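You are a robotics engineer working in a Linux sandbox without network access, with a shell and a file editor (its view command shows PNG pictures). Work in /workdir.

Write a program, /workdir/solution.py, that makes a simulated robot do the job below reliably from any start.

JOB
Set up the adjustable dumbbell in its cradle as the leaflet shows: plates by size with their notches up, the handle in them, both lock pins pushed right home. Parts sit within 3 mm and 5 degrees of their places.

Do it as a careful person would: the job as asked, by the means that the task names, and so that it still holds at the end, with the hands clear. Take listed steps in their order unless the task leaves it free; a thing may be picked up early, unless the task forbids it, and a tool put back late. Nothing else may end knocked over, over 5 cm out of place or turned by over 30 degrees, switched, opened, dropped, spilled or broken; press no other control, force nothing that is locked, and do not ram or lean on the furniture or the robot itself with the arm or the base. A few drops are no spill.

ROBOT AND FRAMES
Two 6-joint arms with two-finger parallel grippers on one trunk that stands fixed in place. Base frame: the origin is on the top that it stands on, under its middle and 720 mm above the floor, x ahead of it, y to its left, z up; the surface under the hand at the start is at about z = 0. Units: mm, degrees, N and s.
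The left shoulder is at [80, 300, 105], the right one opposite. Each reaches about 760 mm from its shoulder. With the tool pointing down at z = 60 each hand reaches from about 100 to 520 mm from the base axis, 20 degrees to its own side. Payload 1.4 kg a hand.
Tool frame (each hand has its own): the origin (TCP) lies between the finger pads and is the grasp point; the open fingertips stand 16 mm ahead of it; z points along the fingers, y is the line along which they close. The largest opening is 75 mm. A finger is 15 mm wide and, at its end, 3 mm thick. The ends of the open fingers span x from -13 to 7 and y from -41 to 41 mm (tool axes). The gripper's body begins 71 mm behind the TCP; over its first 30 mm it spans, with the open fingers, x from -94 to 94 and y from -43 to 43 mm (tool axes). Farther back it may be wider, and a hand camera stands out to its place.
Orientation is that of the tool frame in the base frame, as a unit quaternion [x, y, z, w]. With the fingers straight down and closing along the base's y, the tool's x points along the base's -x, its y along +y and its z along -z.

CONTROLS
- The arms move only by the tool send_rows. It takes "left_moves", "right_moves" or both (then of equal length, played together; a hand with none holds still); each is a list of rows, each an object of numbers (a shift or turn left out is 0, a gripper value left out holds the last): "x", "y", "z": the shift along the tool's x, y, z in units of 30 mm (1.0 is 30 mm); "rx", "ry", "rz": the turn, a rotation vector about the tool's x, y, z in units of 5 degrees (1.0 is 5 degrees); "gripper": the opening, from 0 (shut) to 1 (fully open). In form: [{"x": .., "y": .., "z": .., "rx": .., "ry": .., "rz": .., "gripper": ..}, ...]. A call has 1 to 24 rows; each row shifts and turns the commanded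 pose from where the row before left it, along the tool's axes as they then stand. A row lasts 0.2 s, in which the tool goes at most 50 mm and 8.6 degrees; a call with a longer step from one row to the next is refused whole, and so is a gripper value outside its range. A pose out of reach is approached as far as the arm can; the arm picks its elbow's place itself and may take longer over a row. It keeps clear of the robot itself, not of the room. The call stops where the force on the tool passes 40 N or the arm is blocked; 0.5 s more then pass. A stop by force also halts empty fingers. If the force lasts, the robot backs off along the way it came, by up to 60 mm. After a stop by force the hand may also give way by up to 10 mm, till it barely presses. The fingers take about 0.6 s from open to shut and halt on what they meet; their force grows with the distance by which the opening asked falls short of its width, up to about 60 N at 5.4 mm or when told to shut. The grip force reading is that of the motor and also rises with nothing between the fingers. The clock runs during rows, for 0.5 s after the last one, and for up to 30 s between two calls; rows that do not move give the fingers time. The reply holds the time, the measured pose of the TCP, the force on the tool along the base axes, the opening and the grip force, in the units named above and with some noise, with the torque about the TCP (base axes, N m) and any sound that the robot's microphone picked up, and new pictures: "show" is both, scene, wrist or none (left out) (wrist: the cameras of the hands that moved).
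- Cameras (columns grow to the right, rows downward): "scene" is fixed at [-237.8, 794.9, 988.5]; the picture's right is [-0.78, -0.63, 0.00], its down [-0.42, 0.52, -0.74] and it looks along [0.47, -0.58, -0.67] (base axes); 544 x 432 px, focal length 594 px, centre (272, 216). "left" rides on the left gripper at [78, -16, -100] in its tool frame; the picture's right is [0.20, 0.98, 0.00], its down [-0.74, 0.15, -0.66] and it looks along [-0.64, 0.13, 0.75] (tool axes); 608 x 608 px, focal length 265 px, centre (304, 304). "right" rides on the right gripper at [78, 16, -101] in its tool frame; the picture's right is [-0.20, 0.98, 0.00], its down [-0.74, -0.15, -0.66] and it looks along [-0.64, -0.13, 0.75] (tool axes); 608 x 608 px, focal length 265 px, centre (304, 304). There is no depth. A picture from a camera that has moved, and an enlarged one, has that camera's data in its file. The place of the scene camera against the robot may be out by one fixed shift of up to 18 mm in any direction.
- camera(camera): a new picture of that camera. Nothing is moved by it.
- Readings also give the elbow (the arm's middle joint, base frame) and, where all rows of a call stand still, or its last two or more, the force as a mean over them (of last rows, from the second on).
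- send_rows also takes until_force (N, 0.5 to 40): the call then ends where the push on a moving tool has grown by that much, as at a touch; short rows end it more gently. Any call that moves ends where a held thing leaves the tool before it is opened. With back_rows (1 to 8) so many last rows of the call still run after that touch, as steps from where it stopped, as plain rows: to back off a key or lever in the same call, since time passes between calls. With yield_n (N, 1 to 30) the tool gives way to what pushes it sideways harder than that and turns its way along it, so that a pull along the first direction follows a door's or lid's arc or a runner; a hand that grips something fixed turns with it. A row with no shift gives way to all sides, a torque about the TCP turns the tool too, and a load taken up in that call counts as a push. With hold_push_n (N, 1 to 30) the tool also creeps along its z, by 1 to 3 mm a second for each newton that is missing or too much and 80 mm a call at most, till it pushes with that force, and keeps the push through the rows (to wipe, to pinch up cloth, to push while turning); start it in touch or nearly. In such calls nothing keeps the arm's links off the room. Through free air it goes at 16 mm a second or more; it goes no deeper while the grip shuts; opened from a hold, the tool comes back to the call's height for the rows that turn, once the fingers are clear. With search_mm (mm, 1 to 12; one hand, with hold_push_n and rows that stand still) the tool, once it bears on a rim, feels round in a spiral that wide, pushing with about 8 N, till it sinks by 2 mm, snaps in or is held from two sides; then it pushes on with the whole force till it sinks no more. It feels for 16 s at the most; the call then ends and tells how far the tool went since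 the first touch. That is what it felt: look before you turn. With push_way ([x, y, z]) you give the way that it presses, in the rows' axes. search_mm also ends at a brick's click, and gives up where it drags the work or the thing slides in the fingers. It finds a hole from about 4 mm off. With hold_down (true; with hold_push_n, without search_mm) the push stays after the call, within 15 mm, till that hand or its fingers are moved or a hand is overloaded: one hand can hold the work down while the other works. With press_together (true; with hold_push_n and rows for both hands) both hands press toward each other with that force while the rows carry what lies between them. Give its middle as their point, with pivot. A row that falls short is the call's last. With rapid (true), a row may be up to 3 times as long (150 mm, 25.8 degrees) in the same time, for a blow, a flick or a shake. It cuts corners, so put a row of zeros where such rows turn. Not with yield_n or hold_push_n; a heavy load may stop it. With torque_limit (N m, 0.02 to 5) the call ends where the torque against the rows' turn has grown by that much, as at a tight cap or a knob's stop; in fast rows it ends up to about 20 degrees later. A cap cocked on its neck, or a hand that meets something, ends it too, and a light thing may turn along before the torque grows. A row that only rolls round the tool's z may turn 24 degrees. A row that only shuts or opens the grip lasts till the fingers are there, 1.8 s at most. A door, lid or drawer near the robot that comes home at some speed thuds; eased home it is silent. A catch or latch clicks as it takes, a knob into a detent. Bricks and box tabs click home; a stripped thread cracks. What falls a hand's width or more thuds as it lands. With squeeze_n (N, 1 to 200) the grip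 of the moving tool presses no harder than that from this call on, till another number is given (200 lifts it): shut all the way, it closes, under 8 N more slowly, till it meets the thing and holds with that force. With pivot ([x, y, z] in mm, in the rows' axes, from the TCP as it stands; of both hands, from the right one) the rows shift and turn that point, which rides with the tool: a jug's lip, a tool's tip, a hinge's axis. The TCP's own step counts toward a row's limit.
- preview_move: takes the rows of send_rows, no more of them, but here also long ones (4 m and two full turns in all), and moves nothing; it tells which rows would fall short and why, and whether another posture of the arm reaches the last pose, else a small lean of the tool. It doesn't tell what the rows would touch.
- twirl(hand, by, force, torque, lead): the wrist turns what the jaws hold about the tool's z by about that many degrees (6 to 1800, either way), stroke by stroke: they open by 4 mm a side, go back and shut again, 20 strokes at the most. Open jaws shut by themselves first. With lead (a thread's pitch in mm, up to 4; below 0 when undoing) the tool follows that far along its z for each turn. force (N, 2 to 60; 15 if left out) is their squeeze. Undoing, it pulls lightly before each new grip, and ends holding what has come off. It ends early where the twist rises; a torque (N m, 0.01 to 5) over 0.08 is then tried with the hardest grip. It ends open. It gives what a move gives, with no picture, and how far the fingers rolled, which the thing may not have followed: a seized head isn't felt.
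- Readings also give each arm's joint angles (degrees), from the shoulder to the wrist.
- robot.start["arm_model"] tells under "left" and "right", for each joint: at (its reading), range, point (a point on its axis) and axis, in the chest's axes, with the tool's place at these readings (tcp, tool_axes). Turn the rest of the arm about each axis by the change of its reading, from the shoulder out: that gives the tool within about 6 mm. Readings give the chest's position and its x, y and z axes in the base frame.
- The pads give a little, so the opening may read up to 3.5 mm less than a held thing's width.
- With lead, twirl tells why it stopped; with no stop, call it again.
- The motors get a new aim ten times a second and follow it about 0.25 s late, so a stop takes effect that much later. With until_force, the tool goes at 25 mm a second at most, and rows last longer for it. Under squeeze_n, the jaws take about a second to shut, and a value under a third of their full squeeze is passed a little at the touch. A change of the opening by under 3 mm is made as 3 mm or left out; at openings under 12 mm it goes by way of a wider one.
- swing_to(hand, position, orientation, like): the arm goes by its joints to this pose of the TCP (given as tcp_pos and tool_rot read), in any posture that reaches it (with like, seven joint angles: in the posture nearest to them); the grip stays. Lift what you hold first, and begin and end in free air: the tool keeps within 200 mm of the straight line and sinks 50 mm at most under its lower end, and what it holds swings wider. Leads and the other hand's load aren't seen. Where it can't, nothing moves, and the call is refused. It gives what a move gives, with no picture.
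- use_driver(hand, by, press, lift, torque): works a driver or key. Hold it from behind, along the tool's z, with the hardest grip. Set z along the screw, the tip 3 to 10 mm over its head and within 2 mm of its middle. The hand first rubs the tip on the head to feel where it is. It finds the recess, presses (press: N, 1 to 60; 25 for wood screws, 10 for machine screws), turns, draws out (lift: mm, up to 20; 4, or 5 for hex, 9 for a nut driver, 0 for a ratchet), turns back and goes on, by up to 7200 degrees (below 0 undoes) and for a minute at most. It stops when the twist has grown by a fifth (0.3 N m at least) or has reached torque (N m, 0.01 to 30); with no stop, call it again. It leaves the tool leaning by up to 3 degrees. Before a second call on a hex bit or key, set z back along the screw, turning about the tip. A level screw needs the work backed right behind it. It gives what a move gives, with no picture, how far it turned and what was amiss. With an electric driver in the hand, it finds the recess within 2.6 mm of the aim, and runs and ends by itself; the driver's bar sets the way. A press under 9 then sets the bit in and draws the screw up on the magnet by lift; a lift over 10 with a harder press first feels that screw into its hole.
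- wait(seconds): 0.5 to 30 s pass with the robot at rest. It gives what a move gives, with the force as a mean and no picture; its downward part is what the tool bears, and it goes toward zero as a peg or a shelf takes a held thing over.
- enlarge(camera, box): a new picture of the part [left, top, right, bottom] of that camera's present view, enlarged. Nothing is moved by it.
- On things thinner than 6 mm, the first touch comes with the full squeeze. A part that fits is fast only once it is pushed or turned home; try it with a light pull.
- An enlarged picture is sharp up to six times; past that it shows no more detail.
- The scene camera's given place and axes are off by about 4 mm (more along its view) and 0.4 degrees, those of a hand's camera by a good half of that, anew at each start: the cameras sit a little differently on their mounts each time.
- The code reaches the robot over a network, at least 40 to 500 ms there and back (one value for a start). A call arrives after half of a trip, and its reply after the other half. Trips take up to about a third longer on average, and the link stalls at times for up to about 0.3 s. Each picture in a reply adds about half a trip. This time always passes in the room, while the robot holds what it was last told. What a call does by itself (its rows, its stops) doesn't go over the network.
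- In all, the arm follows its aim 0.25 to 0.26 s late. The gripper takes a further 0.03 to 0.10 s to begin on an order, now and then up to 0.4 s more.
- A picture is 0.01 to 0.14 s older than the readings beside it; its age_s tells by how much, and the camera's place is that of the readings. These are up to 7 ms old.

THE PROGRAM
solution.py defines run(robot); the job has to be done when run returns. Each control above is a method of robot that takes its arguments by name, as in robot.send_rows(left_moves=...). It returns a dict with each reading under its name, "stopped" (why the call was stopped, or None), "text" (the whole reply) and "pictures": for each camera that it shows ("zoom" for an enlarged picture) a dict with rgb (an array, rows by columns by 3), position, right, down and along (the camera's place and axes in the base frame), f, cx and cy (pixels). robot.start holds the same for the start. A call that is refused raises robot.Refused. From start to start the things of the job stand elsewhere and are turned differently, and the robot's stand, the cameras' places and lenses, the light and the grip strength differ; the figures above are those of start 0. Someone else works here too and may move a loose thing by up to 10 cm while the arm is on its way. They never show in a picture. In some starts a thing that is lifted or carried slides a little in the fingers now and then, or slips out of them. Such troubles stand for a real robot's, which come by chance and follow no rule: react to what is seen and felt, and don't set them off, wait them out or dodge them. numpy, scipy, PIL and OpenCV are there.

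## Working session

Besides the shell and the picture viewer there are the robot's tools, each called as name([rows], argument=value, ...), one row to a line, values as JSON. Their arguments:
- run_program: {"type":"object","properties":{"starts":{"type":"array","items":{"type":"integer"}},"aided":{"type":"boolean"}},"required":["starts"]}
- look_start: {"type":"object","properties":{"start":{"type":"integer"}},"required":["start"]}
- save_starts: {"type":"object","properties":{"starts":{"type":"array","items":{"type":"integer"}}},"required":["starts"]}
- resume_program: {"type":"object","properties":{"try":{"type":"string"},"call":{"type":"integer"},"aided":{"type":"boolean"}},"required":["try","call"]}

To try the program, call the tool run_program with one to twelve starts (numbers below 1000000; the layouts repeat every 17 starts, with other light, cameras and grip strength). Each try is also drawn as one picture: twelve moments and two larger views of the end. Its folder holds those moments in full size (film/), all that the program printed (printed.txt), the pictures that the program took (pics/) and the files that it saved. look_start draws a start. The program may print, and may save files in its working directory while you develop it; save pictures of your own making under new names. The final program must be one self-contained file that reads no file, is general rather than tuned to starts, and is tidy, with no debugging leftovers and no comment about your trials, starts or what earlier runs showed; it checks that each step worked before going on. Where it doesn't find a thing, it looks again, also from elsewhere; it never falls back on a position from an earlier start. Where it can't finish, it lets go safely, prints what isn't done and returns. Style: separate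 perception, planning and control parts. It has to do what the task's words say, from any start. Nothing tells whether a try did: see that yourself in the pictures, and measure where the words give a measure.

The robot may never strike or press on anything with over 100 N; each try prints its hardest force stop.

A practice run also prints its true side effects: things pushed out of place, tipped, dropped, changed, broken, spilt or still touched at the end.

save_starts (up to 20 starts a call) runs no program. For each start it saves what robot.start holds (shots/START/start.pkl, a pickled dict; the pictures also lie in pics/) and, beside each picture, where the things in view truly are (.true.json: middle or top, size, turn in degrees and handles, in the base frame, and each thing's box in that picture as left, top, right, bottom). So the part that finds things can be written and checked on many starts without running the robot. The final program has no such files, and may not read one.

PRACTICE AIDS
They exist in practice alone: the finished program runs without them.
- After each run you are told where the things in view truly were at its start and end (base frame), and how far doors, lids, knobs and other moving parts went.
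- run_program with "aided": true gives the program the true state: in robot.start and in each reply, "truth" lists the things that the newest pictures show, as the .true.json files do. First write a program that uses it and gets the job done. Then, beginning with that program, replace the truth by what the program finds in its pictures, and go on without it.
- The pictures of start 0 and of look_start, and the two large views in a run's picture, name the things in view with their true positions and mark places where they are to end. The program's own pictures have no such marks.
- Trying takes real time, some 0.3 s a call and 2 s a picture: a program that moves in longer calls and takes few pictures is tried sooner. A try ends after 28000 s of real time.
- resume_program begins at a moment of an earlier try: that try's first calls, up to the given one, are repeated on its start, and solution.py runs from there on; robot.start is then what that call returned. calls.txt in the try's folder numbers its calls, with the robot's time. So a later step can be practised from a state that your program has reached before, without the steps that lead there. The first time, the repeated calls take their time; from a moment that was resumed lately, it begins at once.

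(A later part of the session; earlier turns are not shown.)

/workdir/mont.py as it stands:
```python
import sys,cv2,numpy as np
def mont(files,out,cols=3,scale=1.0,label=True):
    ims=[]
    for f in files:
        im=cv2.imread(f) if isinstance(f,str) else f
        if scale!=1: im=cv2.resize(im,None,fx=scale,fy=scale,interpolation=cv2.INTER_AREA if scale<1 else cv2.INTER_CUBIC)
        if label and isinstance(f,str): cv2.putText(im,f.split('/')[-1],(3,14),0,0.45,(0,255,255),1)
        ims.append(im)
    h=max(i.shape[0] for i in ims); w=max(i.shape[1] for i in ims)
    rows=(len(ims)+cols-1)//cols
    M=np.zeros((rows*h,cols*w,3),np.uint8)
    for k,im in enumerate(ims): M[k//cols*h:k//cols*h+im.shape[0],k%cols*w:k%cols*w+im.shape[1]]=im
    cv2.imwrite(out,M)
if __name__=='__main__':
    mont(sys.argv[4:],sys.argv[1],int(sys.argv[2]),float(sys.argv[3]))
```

```bash
cd /workdir/dev; cat src/e_control.py
```

```text
# ---------------------------------------------------------------------------------------------
# Control. Poses are given in the cradle's frame; each arm learns from its pictures of the
# cradle where it stands in that frame and by how much its joint readings are off.
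# ---------------------------------------------------------------------------------------------

JOINTS = [0, 1, 3, 4, 5, 6]                                      # the readings that belong to a joint
FRICTION = np.array([0.3, 0.65, 0.62, 0.45, 0.52, 0.45])        # a moving joint's lag, degrees
STIFFNESS = np.array([80, 80, 80, 10, 10, 10]) * 1000 * RAD      # N mm for each degree
FULL_OPENING = 75.0
ROWS_PER_CALL = 24

OFFSETS, MOUNT, STAND, PLAY = slice(0, 6), slice(6, 12), slice(12, 18), slice(18, 24)
CALIBRATION_SIGMA = np.r_[2, 2, 2, 5, 3, 3, 1.5, 1.5, 1.5, 0.2, 0.2, 0.2, 30, 30, 2, 0.2, 0.2, 10, [0.15] * 6]


class Chain:
    """An arm's joints, as the robot describes them."""

    def __init__(self, model, chest):
        self.at = np.array(model['at'])[JOINTS]
        self.limits = np.array(model['range'])[JOINTS]
        self.points = apply(chest, np.array(model['point'])[JOINTS])
        axes = np.array(model['axis'])[JOINTS] @ chest[:3, :3].T
        self.axes = axes / np.linalg.norm(axes, axis=1)[:, None]
        self.home = chest @ pose(model['tcp'], Rotation.from_matrix(np.transpose(model['tool_axes'])).as_matrix())

    def forward(self, q):
        """The tool's pose, and its shift and turn for each degree of each joint."""
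        turns = Rotation.from_rotvec(self.axes * (q - self.at)[:, None], degrees=True).as_matrix()
        T, points, axes = np.eye(4), [], []
        for point, axis, R in zip(self.points, self.axes, turns):
            points.append(apply(T, point))
            axes.append(T[:3, :3] @ axis)
            T = T @ pose(point - R @ point, R)
        T = T @ self.home
        return T, np.c_[np.cross(axes, T[:3, 3] - points) * RAD, axes].T

    def inverse(self, goal, q, limits=None):
        """Joint angles for a pose; at a limit the tool's position counts for more than its turn."""
        low, high = (-np.inf, np.inf) if limits is None else limits.T
        weight = np.repeat([1, 0.4], 3)
        for _ in range(30):
            T, rates = self.forward(q)
            miss = weight * np.r_[goal[:3, 3] - T[:3, 3], to_twist(goal @ inv(T))[3:]]
            rates = weight[:, None] * rates
            wish = np.linalg.lstsq(rates, miss, rcond=1e-5)[0]
            step = np.clip(q + wish, low, high) - q
            free = np.abs(step - wish) < 1e-9
            step[free] = np.linalg.lstsq(rates[:, free], miss - rates[:, ~free] @ step[~free], rcond=1e-5)[0]
            q = np.clip(q + step / max(1, np.abs(step).max() / 20), low, high)
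            if np.abs(step).max() < 1e-3:
                break
        return q


class Calibration:
    """A Kalman filter over joint offsets, the camera's mount, the arm's stand and the joints' play."""

    def __init__(self, chain, mount):
        self.chain, self.nominal_mount = chain, mount
        self.cradle = np.eye(4)
        self.state = np.zeros(24)
        self.cov = np.diag(CALIBRATION_SIGMA ** 2)

    @property
    def mount(self):
        return self.nominal_mount @ from_twist(self.state[MOUNT])

    def tool(self, q, state=None):
        x = self.state if state is None else state
        return inv(self.cradle @ from_twist(x[STAND])) @ self.chain.forward(q + x[OFFSETS] + x[PLAY])[0]

    def joints(self, tool, near):
        error = self.state[OFFSETS] + self.state[PLAY]
        limits = self.chain.limits + [2.5, -2.5] + error[:, None]
        return self.chain.inverse(self.cradle @ from_twist(self.state[STAND]) @ tool, near + error, limits) - error

    def camera(self, q, state=None):
        x = self.state if state is None else state
        return self.tool(q, x) @ self.nominal_mount @ from_twist(x[MOUNT])

    def rates(self, q, state):
        """The twist that the cradle seems to make in the picture for each number of the state."""
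        here = self.camera(q, state)
        return np.array([to_twist(here @ inv(self.camera(q, state + d))) for d in np.eye(24) * 0.01]).T / 0.01

    def loosen(self):
        """Forgets the play, which changes with each move, and returns nothing."""
        self.cov[PLAY, :] = self.cov[:, PLAY] = 0
        self.cov[PLAY, PLAY] = np.diag(CALIBRATION_SIGMA[PLAY] ** 2)

    def doubt(self, q):
        rates = self.rates(q, self.state)
        return rates @ self.cov @ rates.T

    def learn(self, q, fit):
        prior = self.state.copy()
        prior[PLAY] = 0
        x = prior
        for _ in range(3):
            rates = self.rates(q, x)
            gain = self.cov @ rates.T @ np.linalg.inv(rates @ self.cov @ rates.T + fit.cov)
            x = prior + gain @ (to_twist(self.camera(q, x) @ fit.pose) + rates @ (x - prior))
        self.state, self.cov = x, self.cov - gain @ rates @ self.cov

    def learn_pad_plane(self, fit):
        """A plate between the pads lies in the tool's middle plane, which shows how the camera sits."""
        def off_plane(x):
            T = self.nominal_mount @ from_twist(x[MOUNT]) @ fit.pose
            return np.r_[T[1, 3], T[[0, 2], 1] / RAD]
        miss = off_plane(self.state)
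        rates = np.array([off_plane(self.state + d) - miss for d in np.eye(24) * 0.01]).T / 0.01
        gain = self.cov @ rates.T @ np.linalg.inv(rates @ self.cov @ rates.T + np.diag([0.6, 1.0, 1.0]) ** 2)
        self.state, self.cov = self.state - gain @ miss, self.cov - gain @ rates @ self.cov


def between(a, b, part):
    turned = to_twist(inv(a) @ b)[3:] * part
    return pose(a[:3, 3] + (b[:3, 3] - a[:3, 3]) * part, (a @ turn(*turned))[:3, :3])


def sample_path(stops, pace):
    """One pose for each row along straight lines through the stops, easing in and out."""
    steps = [to_twist(inv(a) @ b) for a, b in zip(stops, stops[1:])]
    marks = np.cumsum([0] + [max(np.linalg.norm(s[:3]), 5 * np.linalg.norm(s[3:]), 1e-3) for s in steps])
    count = int(np.ceil(marks[-1] / pace)) + 3
    speed = np.minimum(1, np.minimum((np.arange(count) + 1) / 2, (count - np.arange(count)) ** 2 / 12))
    places = np.interp(np.cumsum(speed) / speed.sum() * marks[-1], marks, np.arange(len(stops)))
    legs = np.minimum(places.astype(int), len(steps) - 1)
    return [between(stops[k], stops[k + 1], place - k) for k, place in zip(legs, places)]


class Arm:
    """Moves one hand. Its joints lag by their friction and sag under a load, so it aims past its goal."""

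    def __init__(self, robot, side):
        start = robot.start
        self.robot, self.side = robot, side
        self.chain = Chain(start['arm_model'][side], pose(start['chest position'], np.transpose(start['chest axes'])))
        self.read(start)
        camera = View(start['pictures'][side]).reported
        self.calibration = Calibration(self.chain, inv(self.chain.forward(self.q)[0]) @ camera)
        self.aim, self.bias = self.q.copy(), np.zeros(6)
        self.load = np.zeros(4)          # a held thing's middle in the tool's frame, and its weight

    def read(self, reply):
        get = lambda name: reply[f'{self.side}_{name}']
        tcp = pose(get('tcp_pos'), Rotation.from_quat(get('tool_rot')).as_matrix())
        self.q = self.chain.inverse(tcp, np.array(get('joint angles'))[JOINTS])
        self.width, self.force = get('width'), np.array(get('contact_force'))
        self.stopped = reply['stopped'] or f'{self.side} hand out of reach' in reply['text']
        self.reply = reply

    @property
    def tool(self):
        return self.calibration.tool(self.q)

    def give(self, q, point, force):
        """How far the joints yield to a force, in base axes, at a point in the tool's frame."""
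        T, rates = self.chain.forward(q)
        return np.r_[np.divide(force, RAD), np.cross(T[:3, :3] @ point, force)] @ rates / STIFFNESS

    def sag(self, q):
        return self.give(q, self.load[:3], [0, 0, -self.load[3]])

    def send(self, rows, **options):
        self.read(self.robot.send_rows(**{f'{self.side}_moves': rows}, **options))

    def move(self, *stops, pace=25.0, opening=None, free=True, **options):
        """Goes through the stops; returns False if the robot stopped it. A free move touches nothing."""
        begin, q = self.q, self.q
        lean = np.clip((self.aim - self.bias + self.sag(q) - q) / FRICTION, -1, 1)
        aims = []
        for tool in sample_path([self.tool, *stops], pace):
            ahead = self.calibration.joints(tool, q)
            lean = np.clip(lean + (ahead - q) / 0.02, -1, 1)
            q = ahead
            aims.append(np.clip(q + self.bias - self.sag(q) + FRICTION * lean, *(self.chain.limits + [1, -1]).T))
        if not self.follow(aims, opening, **options):
            return False
        if free:
            slack = self.aim + self.sag(self.q) - self.q
            sliding = (np.abs(self.q - begin) > 0.15) & (np.abs(lean) == 1)
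            self.bias += np.where(sliding, 0.6 * (slack - FRICTION * lean - self.bias), 0)
            self.bias = np.clip(self.bias, slack - 1.2 * FRICTION, slack + 1.2 * FRICTION)
        return True

    def follow(self, aims, opening=None, **options):
        rows, T = [], self.chain.forward(self.aim)[0]
        for aim in aims:
            goal = self.chain.forward(aim)[0]
            whole = to_twist(inv(T) @ goal)
            pieces = int(max(np.linalg.norm(whole[:3]) / 48, np.linalg.norm(whole[3:]) / 8.2)) + 1
            for piece in range(pieces, 0, -1):
                ahead = between(T, goal, 1 / piece)
                twist = to_twist(inv(T) @ ahead) / np.repeat([30, 5], 3)
                rows.append(dict(zip(('x', 'y', 'z', 'rx', 'ry', 'rz'), twist.tolist())))
                T = ahead
        if opening is not None:
            rows[0]['gripper'] = opening / FULL_OPENING
        for k in range(0, len(rows), ROWS_PER_CALL):
            self.send(rows[k:k + ROWS_PER_CALL], **options)
            if self.stopped:
                self.aim, self.bias = self.q - self.sag(self.q), np.zeros(6)
                return False
        self.aim = aims[-1]
        return True

    def relax(self):
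        """Takes back the push that the arm has built up against whatever it touches."""
        rest = self.q + self.bias - self.sag(self.q)
        self.follow([(self.aim + rest) / 2, rest, rest])

    def grip(self, opening, squeeze=200):
        self.send([{'gripper': opening / FULL_OPENING}], squeeze_n=squeeze)

    def look(self):
        """A new picture, with the hand's own fingers masked out."""
        view = View(self.robot.camera(camera=self.side)['pictures'][self.side])
        self.q = self.chain.inverse(view.reported @ inv(self.calibration.nominal_mount), self.q)
        view.add_hand(inv(self.calibration.mount), self.width)
        self.calibration.loosen()
        view.pose, view.doubt = self.calibration.camera(self.q), self.calibration.doubt(self.q)
        return view

    def orient(self, view, cradle, others=(), enough=0.45):
        """Finds the cradle in the view and corrects the arm's calibration and the view's pose by it."""
        T = inv(view.pose)
        fit = locate(view, cradle, T, 2 * view.doubt, [(shape, T @ place) for shape, place in others], enough)
        if fit.support > 0.3 and fit.count > 100:
            self.calibration.learn(self.q, fit)
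            view.pose, view.doubt = self.calibration.camera(self.q), self.calibration.doubt(self.q)
        return fit
```

```bash
cd /workdir/dev; cat dbg.py common.py e5.py e6.py e7.py
```

```text
import pickle,time as _time
np.set_printoptions(precision=2,suppress=True,linewidth=220)
LOG=open('log.txt','w')
def log(*a): print(*a,file=LOG,flush=True)
_N=[0]
def snap(view,bodies,tag='',s=1):
    img=cv2.resize(np.uint8(255*(view.rgb[:,:,::-1]/255.)**.7),None,fx=s,fy=s,interpolation=cv2.INTER_CUBIC)
    for k,(sh,T) in enumerate(bodies):
        col=[(0,255,0),(0,255,255),(255,0,255)][min(k,2)]
        for u in view.pixels(apply(T,visible_edges(view,sh,T,bodies[:k]+bodies[k+1:],4).points)): cv2.circle(img,tuple(int(x) for x in ((u+.5)*s-.5)*16),9,col,-1,cv2.LINE_AA,4)
    _N[0]+=1;cv2.putText(img,tag,(4,600*s),0,.5,(0,255,255));cv2.imwrite('s%03d.jpg'%_N[0],img,[1,92])
def tw(T): return to_twist(T)
def truths(reply,name):
    t=reply.get('truth') or []
    if isinstance(t,dict): t=t.get('things',[])
    return [x for x in t if name in x['name']]
class Rec:
    """records calls"""
    def __init__(s,robot):
        s.r=robot;s.start=robot.start;s.Refused=robot.Refused;s.calls=[];s.last=robot.start;s.truth=robot.start.get('truth');s.n=0
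    def __getattr__(s,name):
        f=getattr(s.r,name)
        def g(**k):
            o=f(**k);s.n+=1;s.last=o
            if o.get('pictures'): s.truth=o.get('truth')
            s.calls.append((s.n,name,k,{a:b for a,b in o.items() if a not in('pictures','text')},s.note));return o
        return g
    note=None
    def save(s): pickle.dump((s.calls,{a:b for a,b in s.start.items() if a!='pictures'}),open('calls.pkl','wb'))
    def near(s,name,p):
        t=truths({'truth':s.truth},name)
        if not t: return None
        t=min(t,key=lambda t:np.linalg.norm(np.subtract(t['centre'],p)));return t
def full_start(robot):
    st=dict(robot.start);st['pictures']=dict(st.get('pictures') or {})
    for h in('left','right'):
        if h not in st['pictures']: st['pictures'][h]=robot.camera(camera=h)['pictures'][h]
    robot.start=st
DOWN=pose(R=np.diag([-1.,1,-1]))
def hand(p,yaw=0,pitch=0,tilt=0): return shift(*p)@turn(y=-tilt)@turn(z=yaw)@turn(y=-pitch)@DOWN@shift(z=-FINGERTIP)
def run(r):
    global robot
    robot=Rec(r)
    try: main()
    finally: robot.save()
def go(a,*s,**k):
    robot.note=('move',a.side,a.load.copy())
    ok=a.move(*s,**k);g=s[-1];robot.calls[-1]+=(dict(aim=a.aim.copy(),q=a.q.copy(),goal=a.calibration.joints(g,a.q),free=k.get('free',True)),)
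    log('   go',robot.n,'err',np.r_[a.tool[:3,3]-g[:3,3],tw(a.tool@inv(g))[3:]].round(1),'q',a.q.round(),'c-q',(a.aim-a.q).round(1),'F',a.force,a.stopped or '')
    return ok
def tr(T,name='plate'):
    t=robot.near(name,(C@T)[:3,3]);return t and (np.subtract(t['centre'],C[:3,3]),t['yaw'],t['tilt'])
def loaded():
    FULL=CRADLE
    for c in SLOTS:
        for k in SLOTS[c]:
            for e in(1,-1): FULL=FULL.joined(PLATES[c],shift(0,e*(FIRST_DIVIDER+SLOT_PITCH*(k+.5)),62))
    return FULL
def keep(arms,f='state.pkl'): pickle.dump({e:(a.calibration.state,a.calibration.cov,a.calibration.nominal_mount,a.calibration.cradle,a.aim,a.bias) for e,a in arms.items()},open(f,'wb'))
def restore(arms,f):
    for e,x in pickle.load(open(f,'rb')).items():
        a=arms[e];c=a.calibration;c.state,c.cov,c.nominal_mount,c.cradle,a.aim,a.bias=x
DOWN=pose(R=np.diag([-1.,1,-1]))
def hand(p,yaw=0,pitch=0): return shift(*p)@turn(z=yaw)@turn(y=-pitch)@DOWN@shift(z=-FINGERTIP)
def run(robot):
    robot=Rec(robot)
    try: main(robot)
    finally: robot.save()
def main(robot):
    ys=[t['centre'][1] for t in truths(robot.start,'small weight')]
    y0=(max(ys)-294 if max(ys)>170 and max(ys)-294>=-120.1 and any(abs(max(ys)-114-y)<1 for y in ys) else min(ys)+294)
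    if y0 not in(-20,-70,-120): y0=[y+180 for y in ys if y+180 in(-20,-70,-120)][0]
    C=shift(350,y0,0);log('y0',y0)
    arms={1:Arm(robot,'left'),-1:Arm(robot,'right')}
    rack={1:dict(red=[180,294],blue=[256,370],black=[218,332]),-1:dict(red=[180,294],blue=[218,332],black=[256,370])}
    plates={(e,c,k):shift(105,e*rack[e][c][k],5+PLATE_RADIUS[c]) for e in rack for c in rack[e] for k in(0,1)}
    def go(a,*s,**k):
        robot.note=('move',a.side,a.load.copy())
        ok=a.move(*s,**k);g=s[-1];robot.calls[-1]+=(dict(aim=a.aim.copy(),q=a.q.copy(),goal=a.calibration.joints(g,a.q),free=k.get('free',True)),)
        if not ok: log('   STOPPED',robot.n,a.stopped,a.width,a.force)
        return ok
    def tr(T,name='plate'):
        t=robot.near(name,(C@T)[:3,3]);return t and (np.subtract(t['centre'],C[:3,3]),t['yaw'],t['tilt'])
    for e,a in arms.items():
        a.calibration.cradle=C
        p=a.tool[:3,3];go(a,hand((p[0],p[1],150),0,20))
        for g in[hand((20,e*130,140),0,20),hand((-20,e*60,110),-20*e,15),hand((30,e*160,110),20*e,25)]:
            go(a,g);v=a.look();F=a.orient(v);log('cradle',round(F.support,2),F.count)
        log(a.calibration.state)
        go(a,hand((30,e*250,140),0,20))
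    for col,R in PLATE_RADIUS.items():
      for e,a in arms.items():
        cal=a.calibration
        for k in(0,1):
            key=(e,col,k);P=plates.pop(key);oth=[(PLATES[c],T) for (_,c,_),T in plates.items() if T[1,3]*e>0]
            G=hand((-19,0,R-12),0,20);sh=PLATES[col]
            log('==',key,'call',robot.n)
            go(a,shift(z=130-(P@G)[2,3]+15)@P@G,opening=30)
            def level(P): return shift(*P[:3,3])
            for dz in(20,0):
                v=a.look();F=a.orient(v,oth);T=inv(v.pose)
                f=locate(v,sh,T@P,carried(inv(P),v.doubt)+spread(3,3,.5,1,1,1),[(s,T@p) for s,p in oth],.5);P=v.pose@f.pose
                log(' rack',robot.n,'%.2f %.2f'%(F.support,f.support),f.count,tw(P),tr(P))
                go(a,shift(z=dz)@level(P)@G,pace=12)
            a.grip(0);H=inv(a.tool)@P;w0=a.width
            a.load=np.r_[H[:3,3],2.6*(R/40)**2]
            S=shift(0,e*(FIRST_DIVIDER+SLOT_PITCH*(SLOTS[col][k]+.5)),62);zt=124+R*1.05
            up=shift(0,0,zt-P[2,3])@level(P)@turn(y=-12)@inv(H)
            over=shift(0,-e*4,zt-62)@S@turn(y=-12)@inv(H)
            hov=DIVIDER_TOP+R-62+8
            ok=go(a,shift(z=25)@a.tool,up,pace=20) and go(a,over,shift(0,-e*4,zt-62-15)@S@turn(y=-9)@inv(H),shift(0,0,hov+10)@S@inv(H),pace=25)
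            def held(sp,tag):
                nonlocal H
                v=a.look();F=a.orient(v,oth+[(sh,a.tool@H)]);T=inv(v.pose)
                f=locate(v,sh,inv(cal.mount)@H,sp,[(s,T@p) for s,p in oth]+[(CRADLE,T)],enough=.5)
                if tag=='first' and f.support>.4: cal.learn_pad_plane(f)
                H=cal.mount@f.pose;W=a.tool@H
                log(' held',robot.n,tag,'%.2f %.2f'%(F.support,f.support),f.count,'inhand',tw(inv(H)@inv(G)),'off',tw(inv(S)@W),tr(W),'w',a.width)
                if tag!='servo':snap(v,[(CRADLE,F.pose),(sh,f.pose)],str(robot.n))
                return tw(inv(S)@W)
            held(spread(2,2,2,1,3,1),'first')
            if not ok or a.width<5: log('LOST');return
            for i in range(4):
                go(a,shift(0,0,hov-2*i)@S@inv(H),pace=6)
                d=held(spread(1,1,1,.5,1,.5),'servo')
                if abs(d[1])<.7 and abs(d[0])<2.5:break
            rel=[2 if col=='red' else 8,14][k]
            go(a,shift(0,0,rel)@S@inv(H),pace=5,free=False)
            d=held(spread(1,1,1,.5,2,.5),'down')
            for i in range(4):
                if d[2]<rel+4.5: break
                s=-np.sign(d[1]) if i%2==0 else -s
                go(a,shift(0,s*2,rel)@S@inv(H),pace=2,free=False)
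                d=held(spread(1,1,1,.5,2,.5),'wiggle')
            a.load[3]=0;a.grip(16)
            go(a,shift(z=135-a.tool[2,3]+15)@a.tool,pace=15)
            v=a.look();F=a.orient(v,oth+[(sh,S)]);T=inv(v.pose)
            f=locate(v,sh,T@S,spread(2,1,3,1,3,1),[(s,T@p) for s,p in oth]+[(CRADLE,T)],.5);W=v.pose@f.pose
            log(' end',robot.n,'%.2f %.2f'%(F.support,f.support),tw(inv(S)@W),tr(W));plates[key]=W
        log(cal.state)
        go(a,hand((30,e*250,140),0,20))
def main():
    global C
    full_start(robot)
    y0,hx,hy,hyaw=-20,202,-42,-2
    C=shift(350,y0,0)
    arms={1:Arm(robot,'left'),-1:Arm(robot,'right')};FULL=loaded()
    for e,a in arms.items():
        a.calibration.cradle=C;a.calibration.cov[12,12]=a.calibration.cov[13,13]=25;a.calibration.cov[17,17]=1
        for g in[hand((20,e*130,150),0,20),hand((-20,e*60,140),-20*e,15),hand((0,e*110,150),-80*e,20)]:
            go(a,g,opening=75);v=a.look();F=a.orient(v,FULL);log('cradle',round(F.support,2),F.count)
        log(a.calibration.state)
        if e==1: go(a,hand((-10,215,235),-90,35))
    a=arms[-1];cal=a.calibration;o=arms[1]
    P=shift(hx-350,hy-y0,40)@turn(z=hyaw)
    G=shift(z=0)@turn(y=-14)@turn(z=90)@turn(y=-8)@DOWN@shift(z=-3)
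    go(a,shift(z=100)@P@G,opening=60)
    for dz in(50,0):
        v=a.look();F=a.orient(v,FULL,[(HANDLE,P)]);T=inv(v.pose)
        f=locate(v,HANDLE,T@P,carried(inv(P),v.doubt)+spread(3,3,.5,.3,.5,2),[],.5);P=v.pose@f.pose
        log(' handle',robot.n,'%.2f %.2f'%(F.support,f.support),f.count,tw(P),tr(P,'dumbbell handle'))
        go(a,shift(z=dz)@P@G,pace=12)
    a.grip(0);H=inv(a.tool)@P;log('w',a.width)
    a.load=np.r_[H[:3,3],6.5]
    go(a,shift(z=130)@P@G,pace=12)
    S=shift(0,0,62)
    def held(sp,tag):
        nonlocal H
        v=a.look();F=a.orient(v,FULL,[(HANDLE,a.tool@H)],enough=0);T=inv(v.pose)
        f=locate(v,HANDLE,inv(cal.mount)@H,sp,[(FULL,T)],enough=.45)
        H=cal.mount@f.pose;W=a.tool@H
        if 0:log(' held',robot.n,tag,'%.2f %.2f'%(F.support,f.support),F.count,f.count,'inhand',tw(inv(H)@inv(G)),'off',tw(inv(S)@W),tr(W,'dumbbell handle'),'w',a.width)
        if tag in('over','dz40'):snap(v,[(FULL,F.pose),(HANDLE,f.pose)],str(robot.n))
        v=o.look();fing=[(s,a.tool@shift(y=k*a.width/2)) for k,s in FINGERS.items()];F=o.orient(v,FULL,[(HANDLE,W)]+fing);T=inv(v.pose)
        f=locate(v,HANDLE,T@W,spread(2,2,1.5,.7,1,.7),[(FULL,T)]+[(s,T@p) for s,p in fing],enough=.45);W2=v.pose@f.pose
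        log(' obsv',robot.n,tag,'%.2f %.2f'%(F.support,f.support),F.count,f.count,'off',tw(inv(S)@W2),tr(W2,'dumbbell handle'))
        if tag in('over','dz40','dz0'):snap(v,[(FULL,F.pose),(HANDLE,f.pose)],str(robot.n))
        return inv(a.tool)@W2
    held(spread(2,2,2,3,3,2),'lift')
    go(a,shift(0,0,105)@S@inv(H),pace=15)
    H2=held(spread(1,1,1,3,1,1),'over')
    def servo(dz,tx,ty,n=4):
        nonlocal H2
        for i in range(n):
            go(a,shift(0,0,dz+n-1-i)@S@inv(H2),pace=6)
            H2=held(spread(1,1,1,3,1,1),'dz%d'%dz);d=tw(inv(S)@a.tool@H2)
            if abs(d[0])+abs(d[5])*RAD*160<tx and abs(d[1])<ty: return
    servo(98,4,2);servo(64,1.8,2)
    for i in range(4):
        servo(28,3,.7)
        go(a,shift(0,0,10)@S@inv(H2),pace=5,free=False);H2=held(spread(1,1,1,3,1,1),'down')
        if (a.tool@H2)[2,3]<62+14: break
    go(a,shift(0,0,-4)@S@inv(H2),pace=5,free=False);H2=held(spread(1,1,1,3,1,1),'dz0')
    a.load[3]=0;a.relax();a.grip(45)
    go(a,shift(z=110)@a.tool,pace=15)
    v=a.look();F=a.orient(v,FULL,[(HANDLE,S)]);T=inv(v.pose)
    f=locate(v,HANDLE,T@S,spread(2,1,3,1,3,1),[(FULL,T)],.5);W=v.pose@f.pose;snap(v,[(FULL,F.pose),(HANDLE,f.pose)])
    log(' end',robot.n,'%.2f %.2f'%(F.support,f.support),tw(inv(S)@W),tr(W,'dumbbell handle'))
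    go(a,hand((-20,-150,160),45,25,10),hand((-40,-280,150),0,20));go(o,hand((-40,280,150),0,20));keep(arms)
def main():
    global C
    full_start(robot)
    y0=-20;C=shift(350,y0,0)
    arms={1:Arm(robot,'left'),-1:Arm(robot,'right')};FULL=loaded().joined(HANDLE,shift(z=62))
    restore(arms,'/workdir/runs/011_start4/state.pkl');arms[1].aim=arms[1].q.copy();arms[1].bias[:]=0
    for e,a in arms.items():
        cal=a.calibration
        E=turn(z=0 if e==1 else 180)
        P=shift(-120,e*325,12)@E
        if e==1: G=hand((0,10,0),-90,22)@shift(z=4)
        else: G=hand((0,12,0),90,-28)@shift(z=4)
        go(a,shift(z=110)@P@G,opening=50)
        for dz in(50,25,0):
            v=a.look();F=a.orient(v,FULL);T=inv(v.pose)
            f=locate(v,PIN,T@P,carried(inv(P),v.doubt)+spread(2,3,.5,.5,.1,2),[],.5);P=v.pose@f.pose
            log(' pin',robot.n,'%.2f %.2f'%(F.support,f.support),f.count,tw(inv(E)@P),tr(P,'lock pin'))
            if dz!=25:snap(v,[(FULL,F.pose),(PIN,f.pose)])
            P=shift(*P[:3,3])@turn(z=heading(P))
            go(a,shift(z=dz)@P@G,pace=12)
        a.grip(0);H=inv(a.tool)@P;log('w',a.width)
        go(a,shift(z=40)@P@G,pace=8)
        S=E@shift(0,157.9,36)
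        def held(sp,tag,zoom=False):
            nonlocal H
            v=a.look();F=a.orient(v,FULL,[(PIN,a.tool@H)]);T=inv(v.pose)
            f=locate(v,PIN,inv(cal.mount)@H,sp,[(FULL,T)],enough=.45)
            H=cal.mount@f.pose;W=a.tool@H;D=inv(S)@W
            t=tr(W,'lock pin');t=t and (apply(inv(S),t[0]),t[1],t[2])
            log(' held',robot.n,tag,'%.2f %.2f'%(F.support,f.support),F.count,f.count,'inhand',tw(inv(H)@inv(G)),'sd',np.sqrt(np.diag(f.cov)),'tip',apply(D,[0,-96,0]),'mid',apply(D,[0,-37,0]),t,'w',a.width)
            if zoom:snap(v,[(FULL,F.pose),(PIN,f.pose)],str(robot.n))
            return apply(D,[0,-96,0])
        held(spread(1.5,2,2,2,.1,1.5),'lift',True)
        go(a,S@shift(-60,135,20)@inv(H),S@shift(0,125,0)@inv(H),pace=15)
        held(spread(.5,.5,.5,1,.1,.5),'pre')
        for dy in(108,105,103):
            go(a,S@shift(0,dy,0)@inv(H),pace=5);d=held(spread(.5,.5,.5,1,.1,.5),'servo',dy==103)
        for dy in(85,60,40 if e==1 else 25):
            go(a,S@shift(0,dy,0)@inv(H),pace=5,free=False);d=held(spread(.5,.5,.5,1,.1,.5),'in',dy==60)
        a.relax();a.grip(40);go(a,shift(0,e*25,25)@a.tool,pace=8)
        v=a.look();F=a.orient(v,FULL);snap(v,[(FULL,F.pose)]);log(tr(S,'lock pin'))
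        go(a,hand((0,e*260,120),-60*e,25))
    keep(arms)
```

```bash
cd /workdir; ls runs shots/0 shots/0/pics; cat runs/012_start4/log.txt; cat runs/012_start4/printed.txt | head -50
```

```text
runs:
002_start1
003_start4
004_start4
005_start4
006_start13
006_start7
006_start9
007_start4
008_start11
008_start4
009_start4
010_start4
011_start4
012_start4

shots/0:
pics
start.pkl

shots/0/pics:
000_left.json
000_left.png
000_left.true.json
000_right.json
000_right.png
000_right.true.json
000_scene.json
000_scene.png
000_scene.true.json
   go 3 err [-6.2  1.8 -0.2  2.9 -2.8  2.5] q [ -13.  -22.  119.   86.   69. -101.] c-q [ 0.   0.4  0.1 -0.2 -0.2 -0.9] F [ 0.1 -0.1  0.6] 
 pin 4 0.56 0.55 137 [-121.54  326.01   12.02    0.02    0.01   -0.1 ] (array([-120.,  288.,   12.]), -1.0, 90)
   go 5 err [-1.7  1.5 -2.1 -0.1  0.4  0.4] q [ -15.  -16.  130.   75.   67. -106.] c-q [ 0.5  1.1 -0.1 -0.8 -0.9 -0.6] F [-0.6  0.   0.4] 
 pin 6 0.53 0.51 125 [-121.25  326.84   11.99   -0.01   -0.     -0.38] (array([-120.,  288.,   12.]), -1.0, 90)
   go 7 err [-0.5  0.  -1.1 -0.   0.2  0.2] q [ -15.  -15.  135.   69.   67. -106.] c-q [ 0.9  1.1 -0.2 -0.6 -0.9 -0. ] F [0.2 0.8 0.8] 
 pin 8 0.55 0.43 109 [-120.65  327.43   11.97   -0.     -0.     -0.6 ] (array([-120.,  288.,   12.]), -1.0, 90)
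   go 9 err [-1.1 -0.2 -0.2  0.  -0.  -0. ] q [ -15.  -13.  140.   62.   67. -106.] c-q [ 0.9  1.4 -0.3 -0.7 -1.  -0.8] F [ 0.7 -0.4  0.5] 
w 22.6
   go 11 err [-0.4  0.6  2.   0.6 -0.3  0.2] q [ -14.  -17.  132.   73.   68. -106.] c-q [ 0.6  0.6 -1.4  0.1 -0.4 -0.5] F [-0.3 -1.  -1.1] 
 held 12 lift 0.65 0.72 328 85 inhand [-1.19  0.51 -1.72 -0.3  -0.13 -0.95] sd [0.39 1.58 0.9  0.6  0.1  0.4 ] tip [-119.73   74.89   18.19] mid [-120.42  133.89   18.91] (array([-119. ,  131.1,   18. ]), -40.0, 90) w 22.6
   go 13 err [ 0.7 -0.2 -4.5 -0.3  0.4 -0.3] q [ -1.  10. 113.  61.  66. -92.] c-q [ 0.9  0.8 -1.5 -0.4 -1.   0.2] F [-1.6 -0.4 -0.8] 
 held 14 pre 0.73 0.50 82 84 inhand [-1.19  0.53 -1.78 -0.15 -0.13 -0.86] sd [0.29 0.47 0.38 0.88 0.1  0.36] tip [-1.36 30.22 -3.57] mid [-0.97 89.22 -4.08] (array([-2. , 86.1, -5. ]), 18.0, 90) w 22.6
   go 15 err [-1.5  0.6 -1.9  0.2  0.1 -0.1] q [  2.   8. 114.  60.  66. -88.] c-q [ 0.8 -0.1 -0.9 -0.3 -0.2  0.2] F [0.6 0.5 0.3] 
 held 16 servo 0.68 0.50 88 84 inhand [-1.15  0.54 -1.82  0.08 -0.13 -0.74] sd [0.31 0.47 0.37 0.56 0.1  0.32] tip [-2.89 14.12 -1.63] mid [-2.74 73.12 -1.72] (array([-3. , 70.1, -3. ]), -10.0, 90) w 22.6
   go 17 err [-1.1  0.8 -1.8 -0.   0.2 -0.2] q [  3.   8. 114.  59.  66. -88.] c-q [ 1.   1.1 -1.8 -0.3 -0.1  0.5] F [-1.4  0.2 -1. ] 
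 held 18 servo 0.70 0.52 90 83 inhand [-1.09  0.53 -1.8   0.12 -0.13 -0.64] sd [0.32 0.47 0.37 0.53 0.1  0.33] tip [-2.77 11.2  -1.66] mid [-2.45 70.2  -1.83] (array([-3. , 67.1, -3. ]), -10.0, 90) w 22.6
   go 19 err [ 0.8 -0.  -0.4 -0.   0.   0.2] q [  4.   8. 113.  59.  66. -86.] c-q [ 0.9 -0.2 -1.5 -0.2 -0.1  0.2] F [ 0.5  0.5 -2.1] 
 held 20 servo 0.72 0.55 88 83 inhand [-1.02  0.52 -1.81  0.2  -0.13 -0.53] sd [0.31 0.47 0.38 0.51 0.1  0.32] tip [ 0.18  8.34 -0.36] mid [ 0.02 67.34 -0.55] (array([-1. , 65.1, -2. ]), -13.0, 90) w 22.6
   go 21 err [-3.4  9.9 -0.2  2.4  0.4  0.9] q [  7.   8. 114.  58.  69. -82.] c-q [ 1.4  0.3 -1.5 -0.9 -2.5 -0. ] F [ 0.8  2.4 -1.8] 
 held 22 in 0.69 0.54 83 83 inhand [-1.07  0.5  -1.8   0.11 -0.13 -0.53] sd [0.33 0.47 0.38 0.52 0.1  0.32] tip [-3.02  0.9  -5.21] mid [-3.85 59.84 -2.67] (array([-4. , 58.1, -4. ]), -64.0, 87) w 22.6
   go 23 err [-5.4 32.4 -0.5  7.   1.1  2.4] q [ 10.   8. 113.  59.  73. -78.] c-q [ 2.9  1.5 -1.8 -2.9 -7.9  0.4] F [-1.8 10.8  1.8] 
 held 24 in 0.65 0.39 71 82 inhand [-1.14  0.55 -1.92  0.11 -0.13 -0.46] sd [0.31 0.47 0.38 0.94 0.1  0.36] tip [ -2.3   -0.23 -13.88] mid [-4.61 58.29 -6.72] (array([-5. , 58.1, -6. ]), -55.0, 86) w 22.6
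   go 25 err [-8.9 49.6 -0.  11.4  2.   3.8] q [ 13.   9. 113.  59.  78. -73.] c-q [  3.6   1.4  -1.7  -5.  -11.8  -0.1] F [-2.4 14.9  2.6] 
 held 26 in 0.36 0.44 59 88 inhand [-1.48  0.61 -2.09  0.27 -0.13 -0.64] sd [0.27 0.47 0.38 0.8  0.1  0.31] tip [ -2.54  -0.46 -21.69] mid [ -6.48  57.27 -10.17] (array([-7. , 58.1, -6. ]), -47.0, 85) w 22.6
   go 29 err [-1.7 -1.9  1.6  0.2  0.3  0.2] q [  8.   7. 109.  66.  78. -78.] c-q [-0.1 -0.1 -1.4  0.1 -1.3 -1.3] F [ 0.8  0.  -0.1] 
(array([ -4., 216.,  19.]), 28.0, 97)
   go 31 err [ 0.6  0.9  0.6 -0.1 -0.4 -0.4] q [  4.  -2. 104.  65.  68. -53.] c-q [ 0.2 -0.  -1.5 -0.5 -1.   0.4] F [-0.1  0.1 -1. ] 
   go 32 err [-1.   3.8 -0.7 -3.2 -3.6 -1.9] q [-46.  -4. 115.  86.  70.  38.] c-q [-0.7 -1.1  0.7  0.2 -0.4  0.3] F [-0.2 -1.   0. ] 
 pin 33 0.49 0.47 137 [121.47 321.36  11.71  -0.12  -0.1    0.11] (array([-120., -288.,   12.]), -179.0, 90)
   go 34 err [-0.1  0.4 -1.6 -0.2  0.3  0.1] q [-45.   5. 123.  75.  71.  38.] c-q [-0.3 -0.1  0.8 -0.4  0.4 -0.6] F [-0.3 -1.3 -0.7] 
 pin 35 0.00 0.47 135 [120.99 322.02  11.69   0.02   0.02   0.33] (array([-120., -288.,   12.]), -179.0, 90)
   go 36 err [ 0.3  1.   1.   0.3 -0.   0. ] q [-45.   8. 126.  69.  70.  37.] c-q [-0.2 -0.1  0.9 -0.8 -0.2 -0.5] F [0.8 0.1 1.1] 
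 pin 37 0.00 0.47 135 [120.7  322.55  11.6    0.03   0.     0.13] (array([-120., -288.,   12.]), -179.0, 90)
   go 38 err [ 0.2  0.5 -0.9 -0.2  0.3  0.1] q [-45.  11. 129.  63.  71.  38.] c-q [-0.5 -0.2  0.9 -0.6  0.4  0.1] F [ 1.  -0.5  0.9] 
w 22.7
   go 40 err [ 0.7 -3.  -0.9 -0.4 -0.5 -0.5] q [-46.   6. 124.  72.  70.  37.] c-q [-0.4 -1.4 -0.4  0.8  0.6 -0.6] F [-0.4  0.  -1.3] 
 held 41 lift 0.00 0.49 0 126 inhand [ 0.97 -0.48 -1.12 -0.11  0.09  0.62] sd [0.38 0.48 1.57 1.42 0.1  0.41] tip [117.56  73.5   13.57] mid [118.63 132.49  14.15] (array([121. , 133.1,  16. ]), -11.0, 90) w 22.7
   go 42 err [-1.1 -1.   0.7  0.1  0.3  0. ] q [-25.  21. 108.  66.  65.  57.] c-q [-0.5 -1.5  1.1 -0.7  0.4 -0.5] F [ 1.7  0.5 -0.5] 
 held 43 pre 0.40 0.27 131 122 inhand [ 1.03 -0.45 -1.1  -0.15  0.09  0.52] sd [0.27 0.36 0.48 0.87 0.1  0.32] tip [ 1.58 30.43  0.05] mid [ 1.29 89.43 -0.  ] (array([ 4. , 91.1,  3. ]), 16.0, 90) w 22.7
   go 44 err [ 0.1 -0.4 -0.6 -0.3 -0.1  0.4] q [-22.  19. 111.  63.  64.  60.] c-q [-0.  -1.5  1.1 -0.6 -0.9  0.6] F [ 1.4 -1.8 -0.5] 
 held 45 servo 0.42 0.25 196 121 inhand [ 1.09 -0.49 -1.09 -0.19  0.09  0.4 ] sd [0.27 0.34 0.48 0.78 0.1  0.35] tip [ 1.98 14.63 -3.46] mid [ 1.53 73.63 -3.02] (array([ 4. , 76.1,  1. ]), -3.0, 90) w 22.7
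   go 46 err [-0.2 -0.4 -0.4  0.1  0.1  0.1] q [-22.  19. 111.  63.  64.  61.] c-q [ 0.1 -1.7  1.2 -0.7 -0.7  0.8] F [ 0.2 -1.6 -1.5] 
 held 47 servo 0.40 0.25 220 122 inhand [ 1.14 -0.5  -1.09 -0.17  0.09  0.31] sd [0.27 0.35 0.47 0.57 0.1  0.33] tip [ 1.26 10.44 -1.39] mid [ 0.96 69.44 -1.52] (array([ 3. , 72.1,  2. ]), 15.0, 90) w 22.7
   go 48 err [-0.5 -0.7  0.4  0.2 -0.1 -0.2] q [-22.  18. 112.  63.  63.  62.] c-q [ 0.3 -1.4  1.  -0.6 -0.6  0.8] F [ 1.2 -1.7  0.4] 
 held 49 servo 0.43 0.25 228 121 inhand [ 1.19 -0.6  -1.07 -0.27  0.1   0.23] sd [0.27 0.36 0.47 0.58 0.1  0.34] tip [ 0.79  9.04 -0.95] mid [ 0.89 68.04 -0.98] (array([ 3. , 71.1,  3. ]), 14.0, 90) w 22.7
   go 50 err [ 1.5 -0.8 -1.7 -0.4 -0.2  0. ] q [-18.  17. 114.  60.  63.  65.] c-q [ 0.2 -1.7  1.1 -0.1 -0.9  0.7] F [ 0.9 -1.9 -1.9] 
 held 51 in 0.46 0.23 299 105 inhand [ 1.22 -0.58 -1.07 -0.32  0.1   0.23] sd [0.27 0.39 0.49 0.97 0.1  0.4 ] tip [-0.29 -9.05 -3.79] mid [-0.39 49.95 -3.42] (array([ 1. , 53.1,  1. ]), 0.0, 90) w 22.7
   go 52 err [ 0.9 -1.5 -2.1 -0.4  0.1 -0.1] q [-14.  15. 116.  58.  62.  70.] c-q [ 0.3 -1.8  1.1 -0.4 -1.1  0.7] F [ 1.4 -0.5 -1.9] 
 held 53 in 0.34 0.25 395 70 inhand [ 1.17 -0.6  -1.08 -0.34  0.1   0.23] sd [0.28 0.4  0.49 0.98 0.1  0.45] tip [  0.43 -33.37  -4.2 ] mid [ 0.53 25.63 -3.84] (array([ 2. , 29.1,  1. ]), -2.0, 90) w 22.7
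   go 54 err [ 0.6 -2.9 -2.  -0.6  0.2 -0.5] q [ -8.  13. 119.  54.  62.  78.] c-q [ 0.5 -1.6  1.  -0.4 -1.3  0.5] F [ 1.  -1.3 -1.8] 
 held 55 in 0.27 0.22 565 36 inhand [ 1.13 -0.66 -1.1  -0.34  0.1   0.23] sd [0.37 0.4  0.49 0.99 0.1  0.5 ] tip [ -0.91 -66.57  -4.57] mid [-0.49 -7.57 -3.92] (array([ 1. , -4.9,  1. ]), -16.0, 90) w 22.7
   go 58 err [ 1.8  1.1  2.1  0.2 -0.  -0.3] q [-12.  12. 113.  62.  62.  73.] c-q [-0.5 -1.5  0.2  0.1  0.7 -0.6] F [-0.5  0.1 -0.4] 
(array([  -1., -154.,   35.]), 20.0, 92)
   go 61 err [-1.4 -0.2 -0.   0.4  0.1 -0.2] q [ -3.  -2. 105.  67.  67. -64.] c-q [-0.2 -1.3  1.   0.1 -0.  -0.5] F [ 0.9  0.3 -0.4] 
```

View /workdir/start0/pics/000_scene.png

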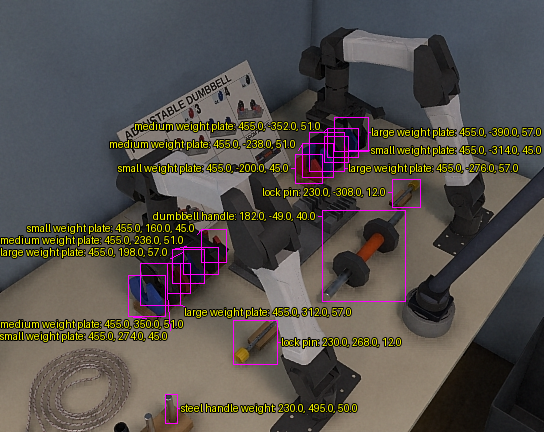

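```bash
cd /workdir; ls runs/012_start4 runs/012_start4/pics | head -80; cat dev/core.py dev/util.py dev/an4.py dev/reach.py; cat shots/0/pics/000_scene.true.json | head -c 2500
```

```text
runs/012_start4:
calls.pkl
calls.txt
film
film.png
log.txt
pics
printed.txt
s001.jpg
s002.jpg
s003.jpg
s004.jpg
s005.jpg
s006.jpg
s007.jpg
s008.jpg
s009.jpg
s010.jpg
s011.jpg
s012.jpg
solution.py
state.pkl

runs/012_start4/pics:
338_left.json
338_left.png
339_right.json
339_right.png
341_left.json
341_left.png
344_left.json
344_left.png
346_left.json
346_left.png
350_left.json
350_left.png
352_left.json
352_left.png
354_left.json
354_left.png
356_left.json
356_left.png
358_left.json
358_left.png
360_left.json
360_left.png
363_left.json
363_left.png
365_left.json
365_left.png
369_left.json
369_left.png
372_right.json
372_right.png
374_right.json
374_right.png
376_right.json
376_right.png
381_right.json
381_right.png
383_right.json
383_right.png
385_right.json
385_right.png
387_right.json
387_right.png
389_right.json
389_right.png
391_right.json
391_right.png
393_right.json
393_right.png
395_right.json
395_right.png
400_right.json
400_right.png
import glob as _g
for _f in sorted(_g.glob('/workdir/dev/src/*.py')): exec(compile(open(_f).read(),_f,'exec'))
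from util import *
def draw(v,shape,T,others=(),img=None,col=(0,255,0),s=1,sp=3):
    if img is None: img=cv2.resize(np.uint8(255*(v.rgb[:,:,::-1]/255.)**.75),None,fx=s,fy=s,interpolation=cv2.INTER_CUBIC)
    for u in v.pixels(apply(T,visible_edges(v,shape,T,others,sp).points)): cv2.circle(img,tuple(int(x) for x in ((u+.5)*s-.5)*16),10,col,-1,cv2.LINE_AA,4)
    return img
import json,cv2,numpy as np,sys,glob,pickle
sys.path.insert(0,'/workdir')
from mont import mont
np.set_printoptions(precision=2,suppress=True,linewidth=200)
def loadpic(f):
    d=json.load(open(f[:-4]+'.json'));d={k:(np.array(v) if isinstance(v,list) else v) for k,v in d.items()}
    d['rgb']=cv2.imread(f)[:,:,::-1].copy();return d
def ray(p,u,v): return p['along']+p['right']*(u-p['cx'])/p['f']+p['down']*(v-p['cy'])/p['f']
def onz(p,u,v,z):
    r=ray(p,u,v);return p['position']+r*(z-p['position'][2])/r[2]
from core import *
def moves(run,h):
    calls,st=pickle.load(open(f'../runs/{run}/calls.pkl','rb'));K=Chain(st['arm_model'][h],shift(z=105));out=[];q=np.array(st[h+'_joint angles'])[JOINTS];aim=q
    for c in calls:
        if c[1]=='send_rows' and h+'_moves' in c[2]:
            q1=K.inverse(pose(c[3][h+'_tcp_pos'],Rotation.from_quat(c[3][h+'_tool_rot']).as_matrix()),np.array(c[3][h+'_joint angles'])[JOINTS])
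            if len(c)>5:
                d=c[5];ld=c[4][2];T,r=K.forward(q1);f=np.array([0,0,-ld[3]]);tau=np.r_[f/RAD,np.cross(T[:3,:3]@ld[:3],f)]@r/1000
                rows=c[2][h+'_moves'];C=K.forward(d['aim'])[0]
                for row in rows[:-3:-1]: C=C@inv(from_twist([row['x']*30,row['y']*30,row['z']*30,row['rx']*5,row['ry']*5,row['rz']*5]))
                out.append(dict(n=c[0],q0=q,q=q1,aim=d['aim'],goal=d['goal'],tau=tau,free=d['free'],last=d['aim']-K.inverse(C,d['aim']),rows=len(rows)))
                aim=d['aim']
            q=q1
    return out
if __name__=='__main__':
  for run in sys.argv[1:]:
    for h in('left','right'):
        M=[m for m in moves(run,h) if m['free']];g=lambda k:np.array([m[k] for m in M])
        dq=g('q')-g('q0');e=g('aim')-g('q');tau=g('tau');last=g('last');res=[]
        for i in range(6):
            m=(np.abs(dq[:,i])>.3)&(np.sign(dq[:,i])==np.sign(last[:,i]))
            A=np.c_[np.ones(m.sum()),np.sign(dq[m,i]),-tau[m,i]];x=np.linalg.lstsq(A,e[m,i],rcond=None)[0];res.append([*x,np.std(e[m,i]-A@x),m.sum(),tau[m,i].std()])
        res=np.array(res).T;print(run,h,'bias',res[0],'delta',res[1],'k',1/res[2]/RAD,'rms',res[3],'tau',res[5])
from core import *
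DOWN=pose(R=np.diag([-1.,1,-1]))
def hand(p,yaw=0,pitch=0,tilt=0): return shift(*p)@turn(y=-tilt)@turn(z=yaw)@turn(y=-pitch)@DOWN@shift(z=-FINGERTIP)
st=pickle.load(open('../shots/0/start.pkl','rb'));K={e:Chain(st['arm_model'][h],shift(z=105)) for e,h in((1,'left'),(-1,'right'))}
def sol(e,p,yaw,pitch,tilt):
    k=K[e];q=k.at.copy();T0=k.forward(q)[0];T=hand(p,yaw,pitch,tilt)
    for s in(.25,.5,.75,1): q=k.inverse(between(T0,T,s),q)
    m=np.minimum(q-k.limits[:,0],k.limits[:,1]-q);err=np.linalg.norm(k.forward(q)[0][:3,3]-T[:3,3])
    return q,m.min() if err<.1 else -99,m.argmin()
if __name__=='__main__':
  for e in(1,-1):
    for flip,pitch in((1,20),(1,30),(1,38),(-1,0),(-1,-15),(-1,-30)):
        yaw=-90*e*flip
        for y0 in(-20,-120):
            s=''
            for name,p in(('pick',(230,y0+e*335,9)),('lift',(230,y0+e*335,70)),('pre',(350,y0+e*280,33)),('in',(350,y0+e*180,33))):
                s+=' %s '%name+' '.join('%3d/%d'%sol(e,p,yaw,pitch,t)[1:] for t in(-20,0,20,35))
            print(e,flip,'%3d %4d'%(pitch,y0),s)
{"time_s": 0.0, "things": [{"name": "large weight plate", "centre": [455.0, 312.0, 57.0], "size": [10.0, 104.0, 104.0], "yaw": -90.0, "tilt": 0, "foot_top_z": [5.0, 109.0], "box": [140, 263, 180, 305]}, {"name": "large weight plate", "centre": [455.0, 198.0, 57.0], "size": [10.0, 104.0, 104.0], "yaw": -90.0, "tilt": 0, "foot_top_z": [5.0, 109.0], "box": [183, 247, 218, 274]}, {"name": "medium weight plate", "centre": [455.0, 350.0, 51.0], "size": [10.0, 92.0, 92.0], "yaw": -90.0, "tilt": 0, "foot_top_z": [5.0, 97.0], "box": [128, 275, 165, 316]}, {"name": "medium weight plate", "centre": [455.0, 236.0, 51.0], "size": [10.0, 92.0, 92.0], "yaw": -90.0, "tilt": 0, "foot_top_z": [5.0, 97.0], "box": [172, 249, 204, 283]}, {"name": "small weight plate",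 "centre": [455.0, 160.0, 45.0], "size": [10.0, 80.0, 80.0], "yaw": -90.0, "tilt": 0, "foot_top_z": [5.0, 85.0], "box": [201, 229, 226, 262]}, {"name": "small weight plate", "centre": [455.0, 274.0, 45.0], "size": [10.0, 80.0, 80.0], "yaw": -90.0, "tilt": 0, "foot_top_z": [5.0, 85.0], "box": [167, 263, 190, 293]}, {"name": "lock pin", "centre": [230.0, 268.0, 12.0], "size": [24.0, 24.0, 118.0], "yaw": -1.0, "tilt": 90, "foot_top_z": [0.0, 24.0], "box": [233, 320, 277, 364]}, {"name": "large weight plate", "centre": [455.0, -390.0, 57.0], "size": [10.0, 104.0, 104.0], "yaw": -90.0, "tilt": 0, "foot_top_z": [5.0, 109.0], "box": [334, 117, 368, 151]}, {"name": "large weight plate", "centre": [455.0, -276.0, 57.0], "size": [10.0, 104.0, 104.0], "yaw": -90.0, "tilt": 0, "foot_top_z": [5.0, 109.0], "box": [309, 132, 344, 171]}, {"name": "medium weight plate", "centre": [455.0, -238.0, 51.0], "size": [10.0, 92.0, 92.0], "yaw": -90.0, "tilt": 0, "foot_top_z": [5.0, 97.0], "box": [302, 143, 333, 177]}, {"name": "medium weight plate", "centre": [455.0, -352.0, 51.0], "size": [10.0, 92.0, 92.0], "yaw": -90.0, "tilt": 0, "foot_top_z": [5.0, 97.0], "box": [327, 128, 358, 157]}, {"name": "small weight plate", "centre": [455.0, -200.0, 45.0], "size": [10.0, 80.0, 80.0], "yaw": -90.0, "tilt": 0, "foot_top_z": [5.0, 85.0], "box": [295, 154, 322, 183]}, {"name": "small weight plate", "centre": [455.0, -314.0, 45.0], "size": [10.0, 80.0, 80.0], "yaw": -90.0, "tilt": 0, "foot_top_z": [5.0, 85.0], "box": [324, 136, 348, 162]}, {"name": "lock pin", "centre": [230.0, -308.0, 12.0], "size": [24.0, 24.0, 118.0], "yaw": -179.0, "tilt": 90, "foot_top_z": [0.0, 24.0], "box": [392, 179, 420, 207]}, {"name": "dumbbell handle", "centre": [182.0
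```

```bash
cd /workdir/runs/012_start4/pics; python3 - <<'P'
import cv2,numpy as np
def g(f,box,s):
    im=cv2.imread(f)[box[1]:box[3],box[0]:box[2]]
    return cv2.resize(np.uint8(255*(im/255.)**.7),None,fx=s,fy=s,interpolation=cv2.INTER_CUBIC)
a=[g(f,(150,100,450,400),2.2) for f in('346_left.png','358_left.png','376_right.png','389_right.png')]
cv2.imwrite('/tmp/a.png',np.vstack([np.hstack(a[:2]),np.hstack(a[2:])]))
P
```

```text
(no output)
```

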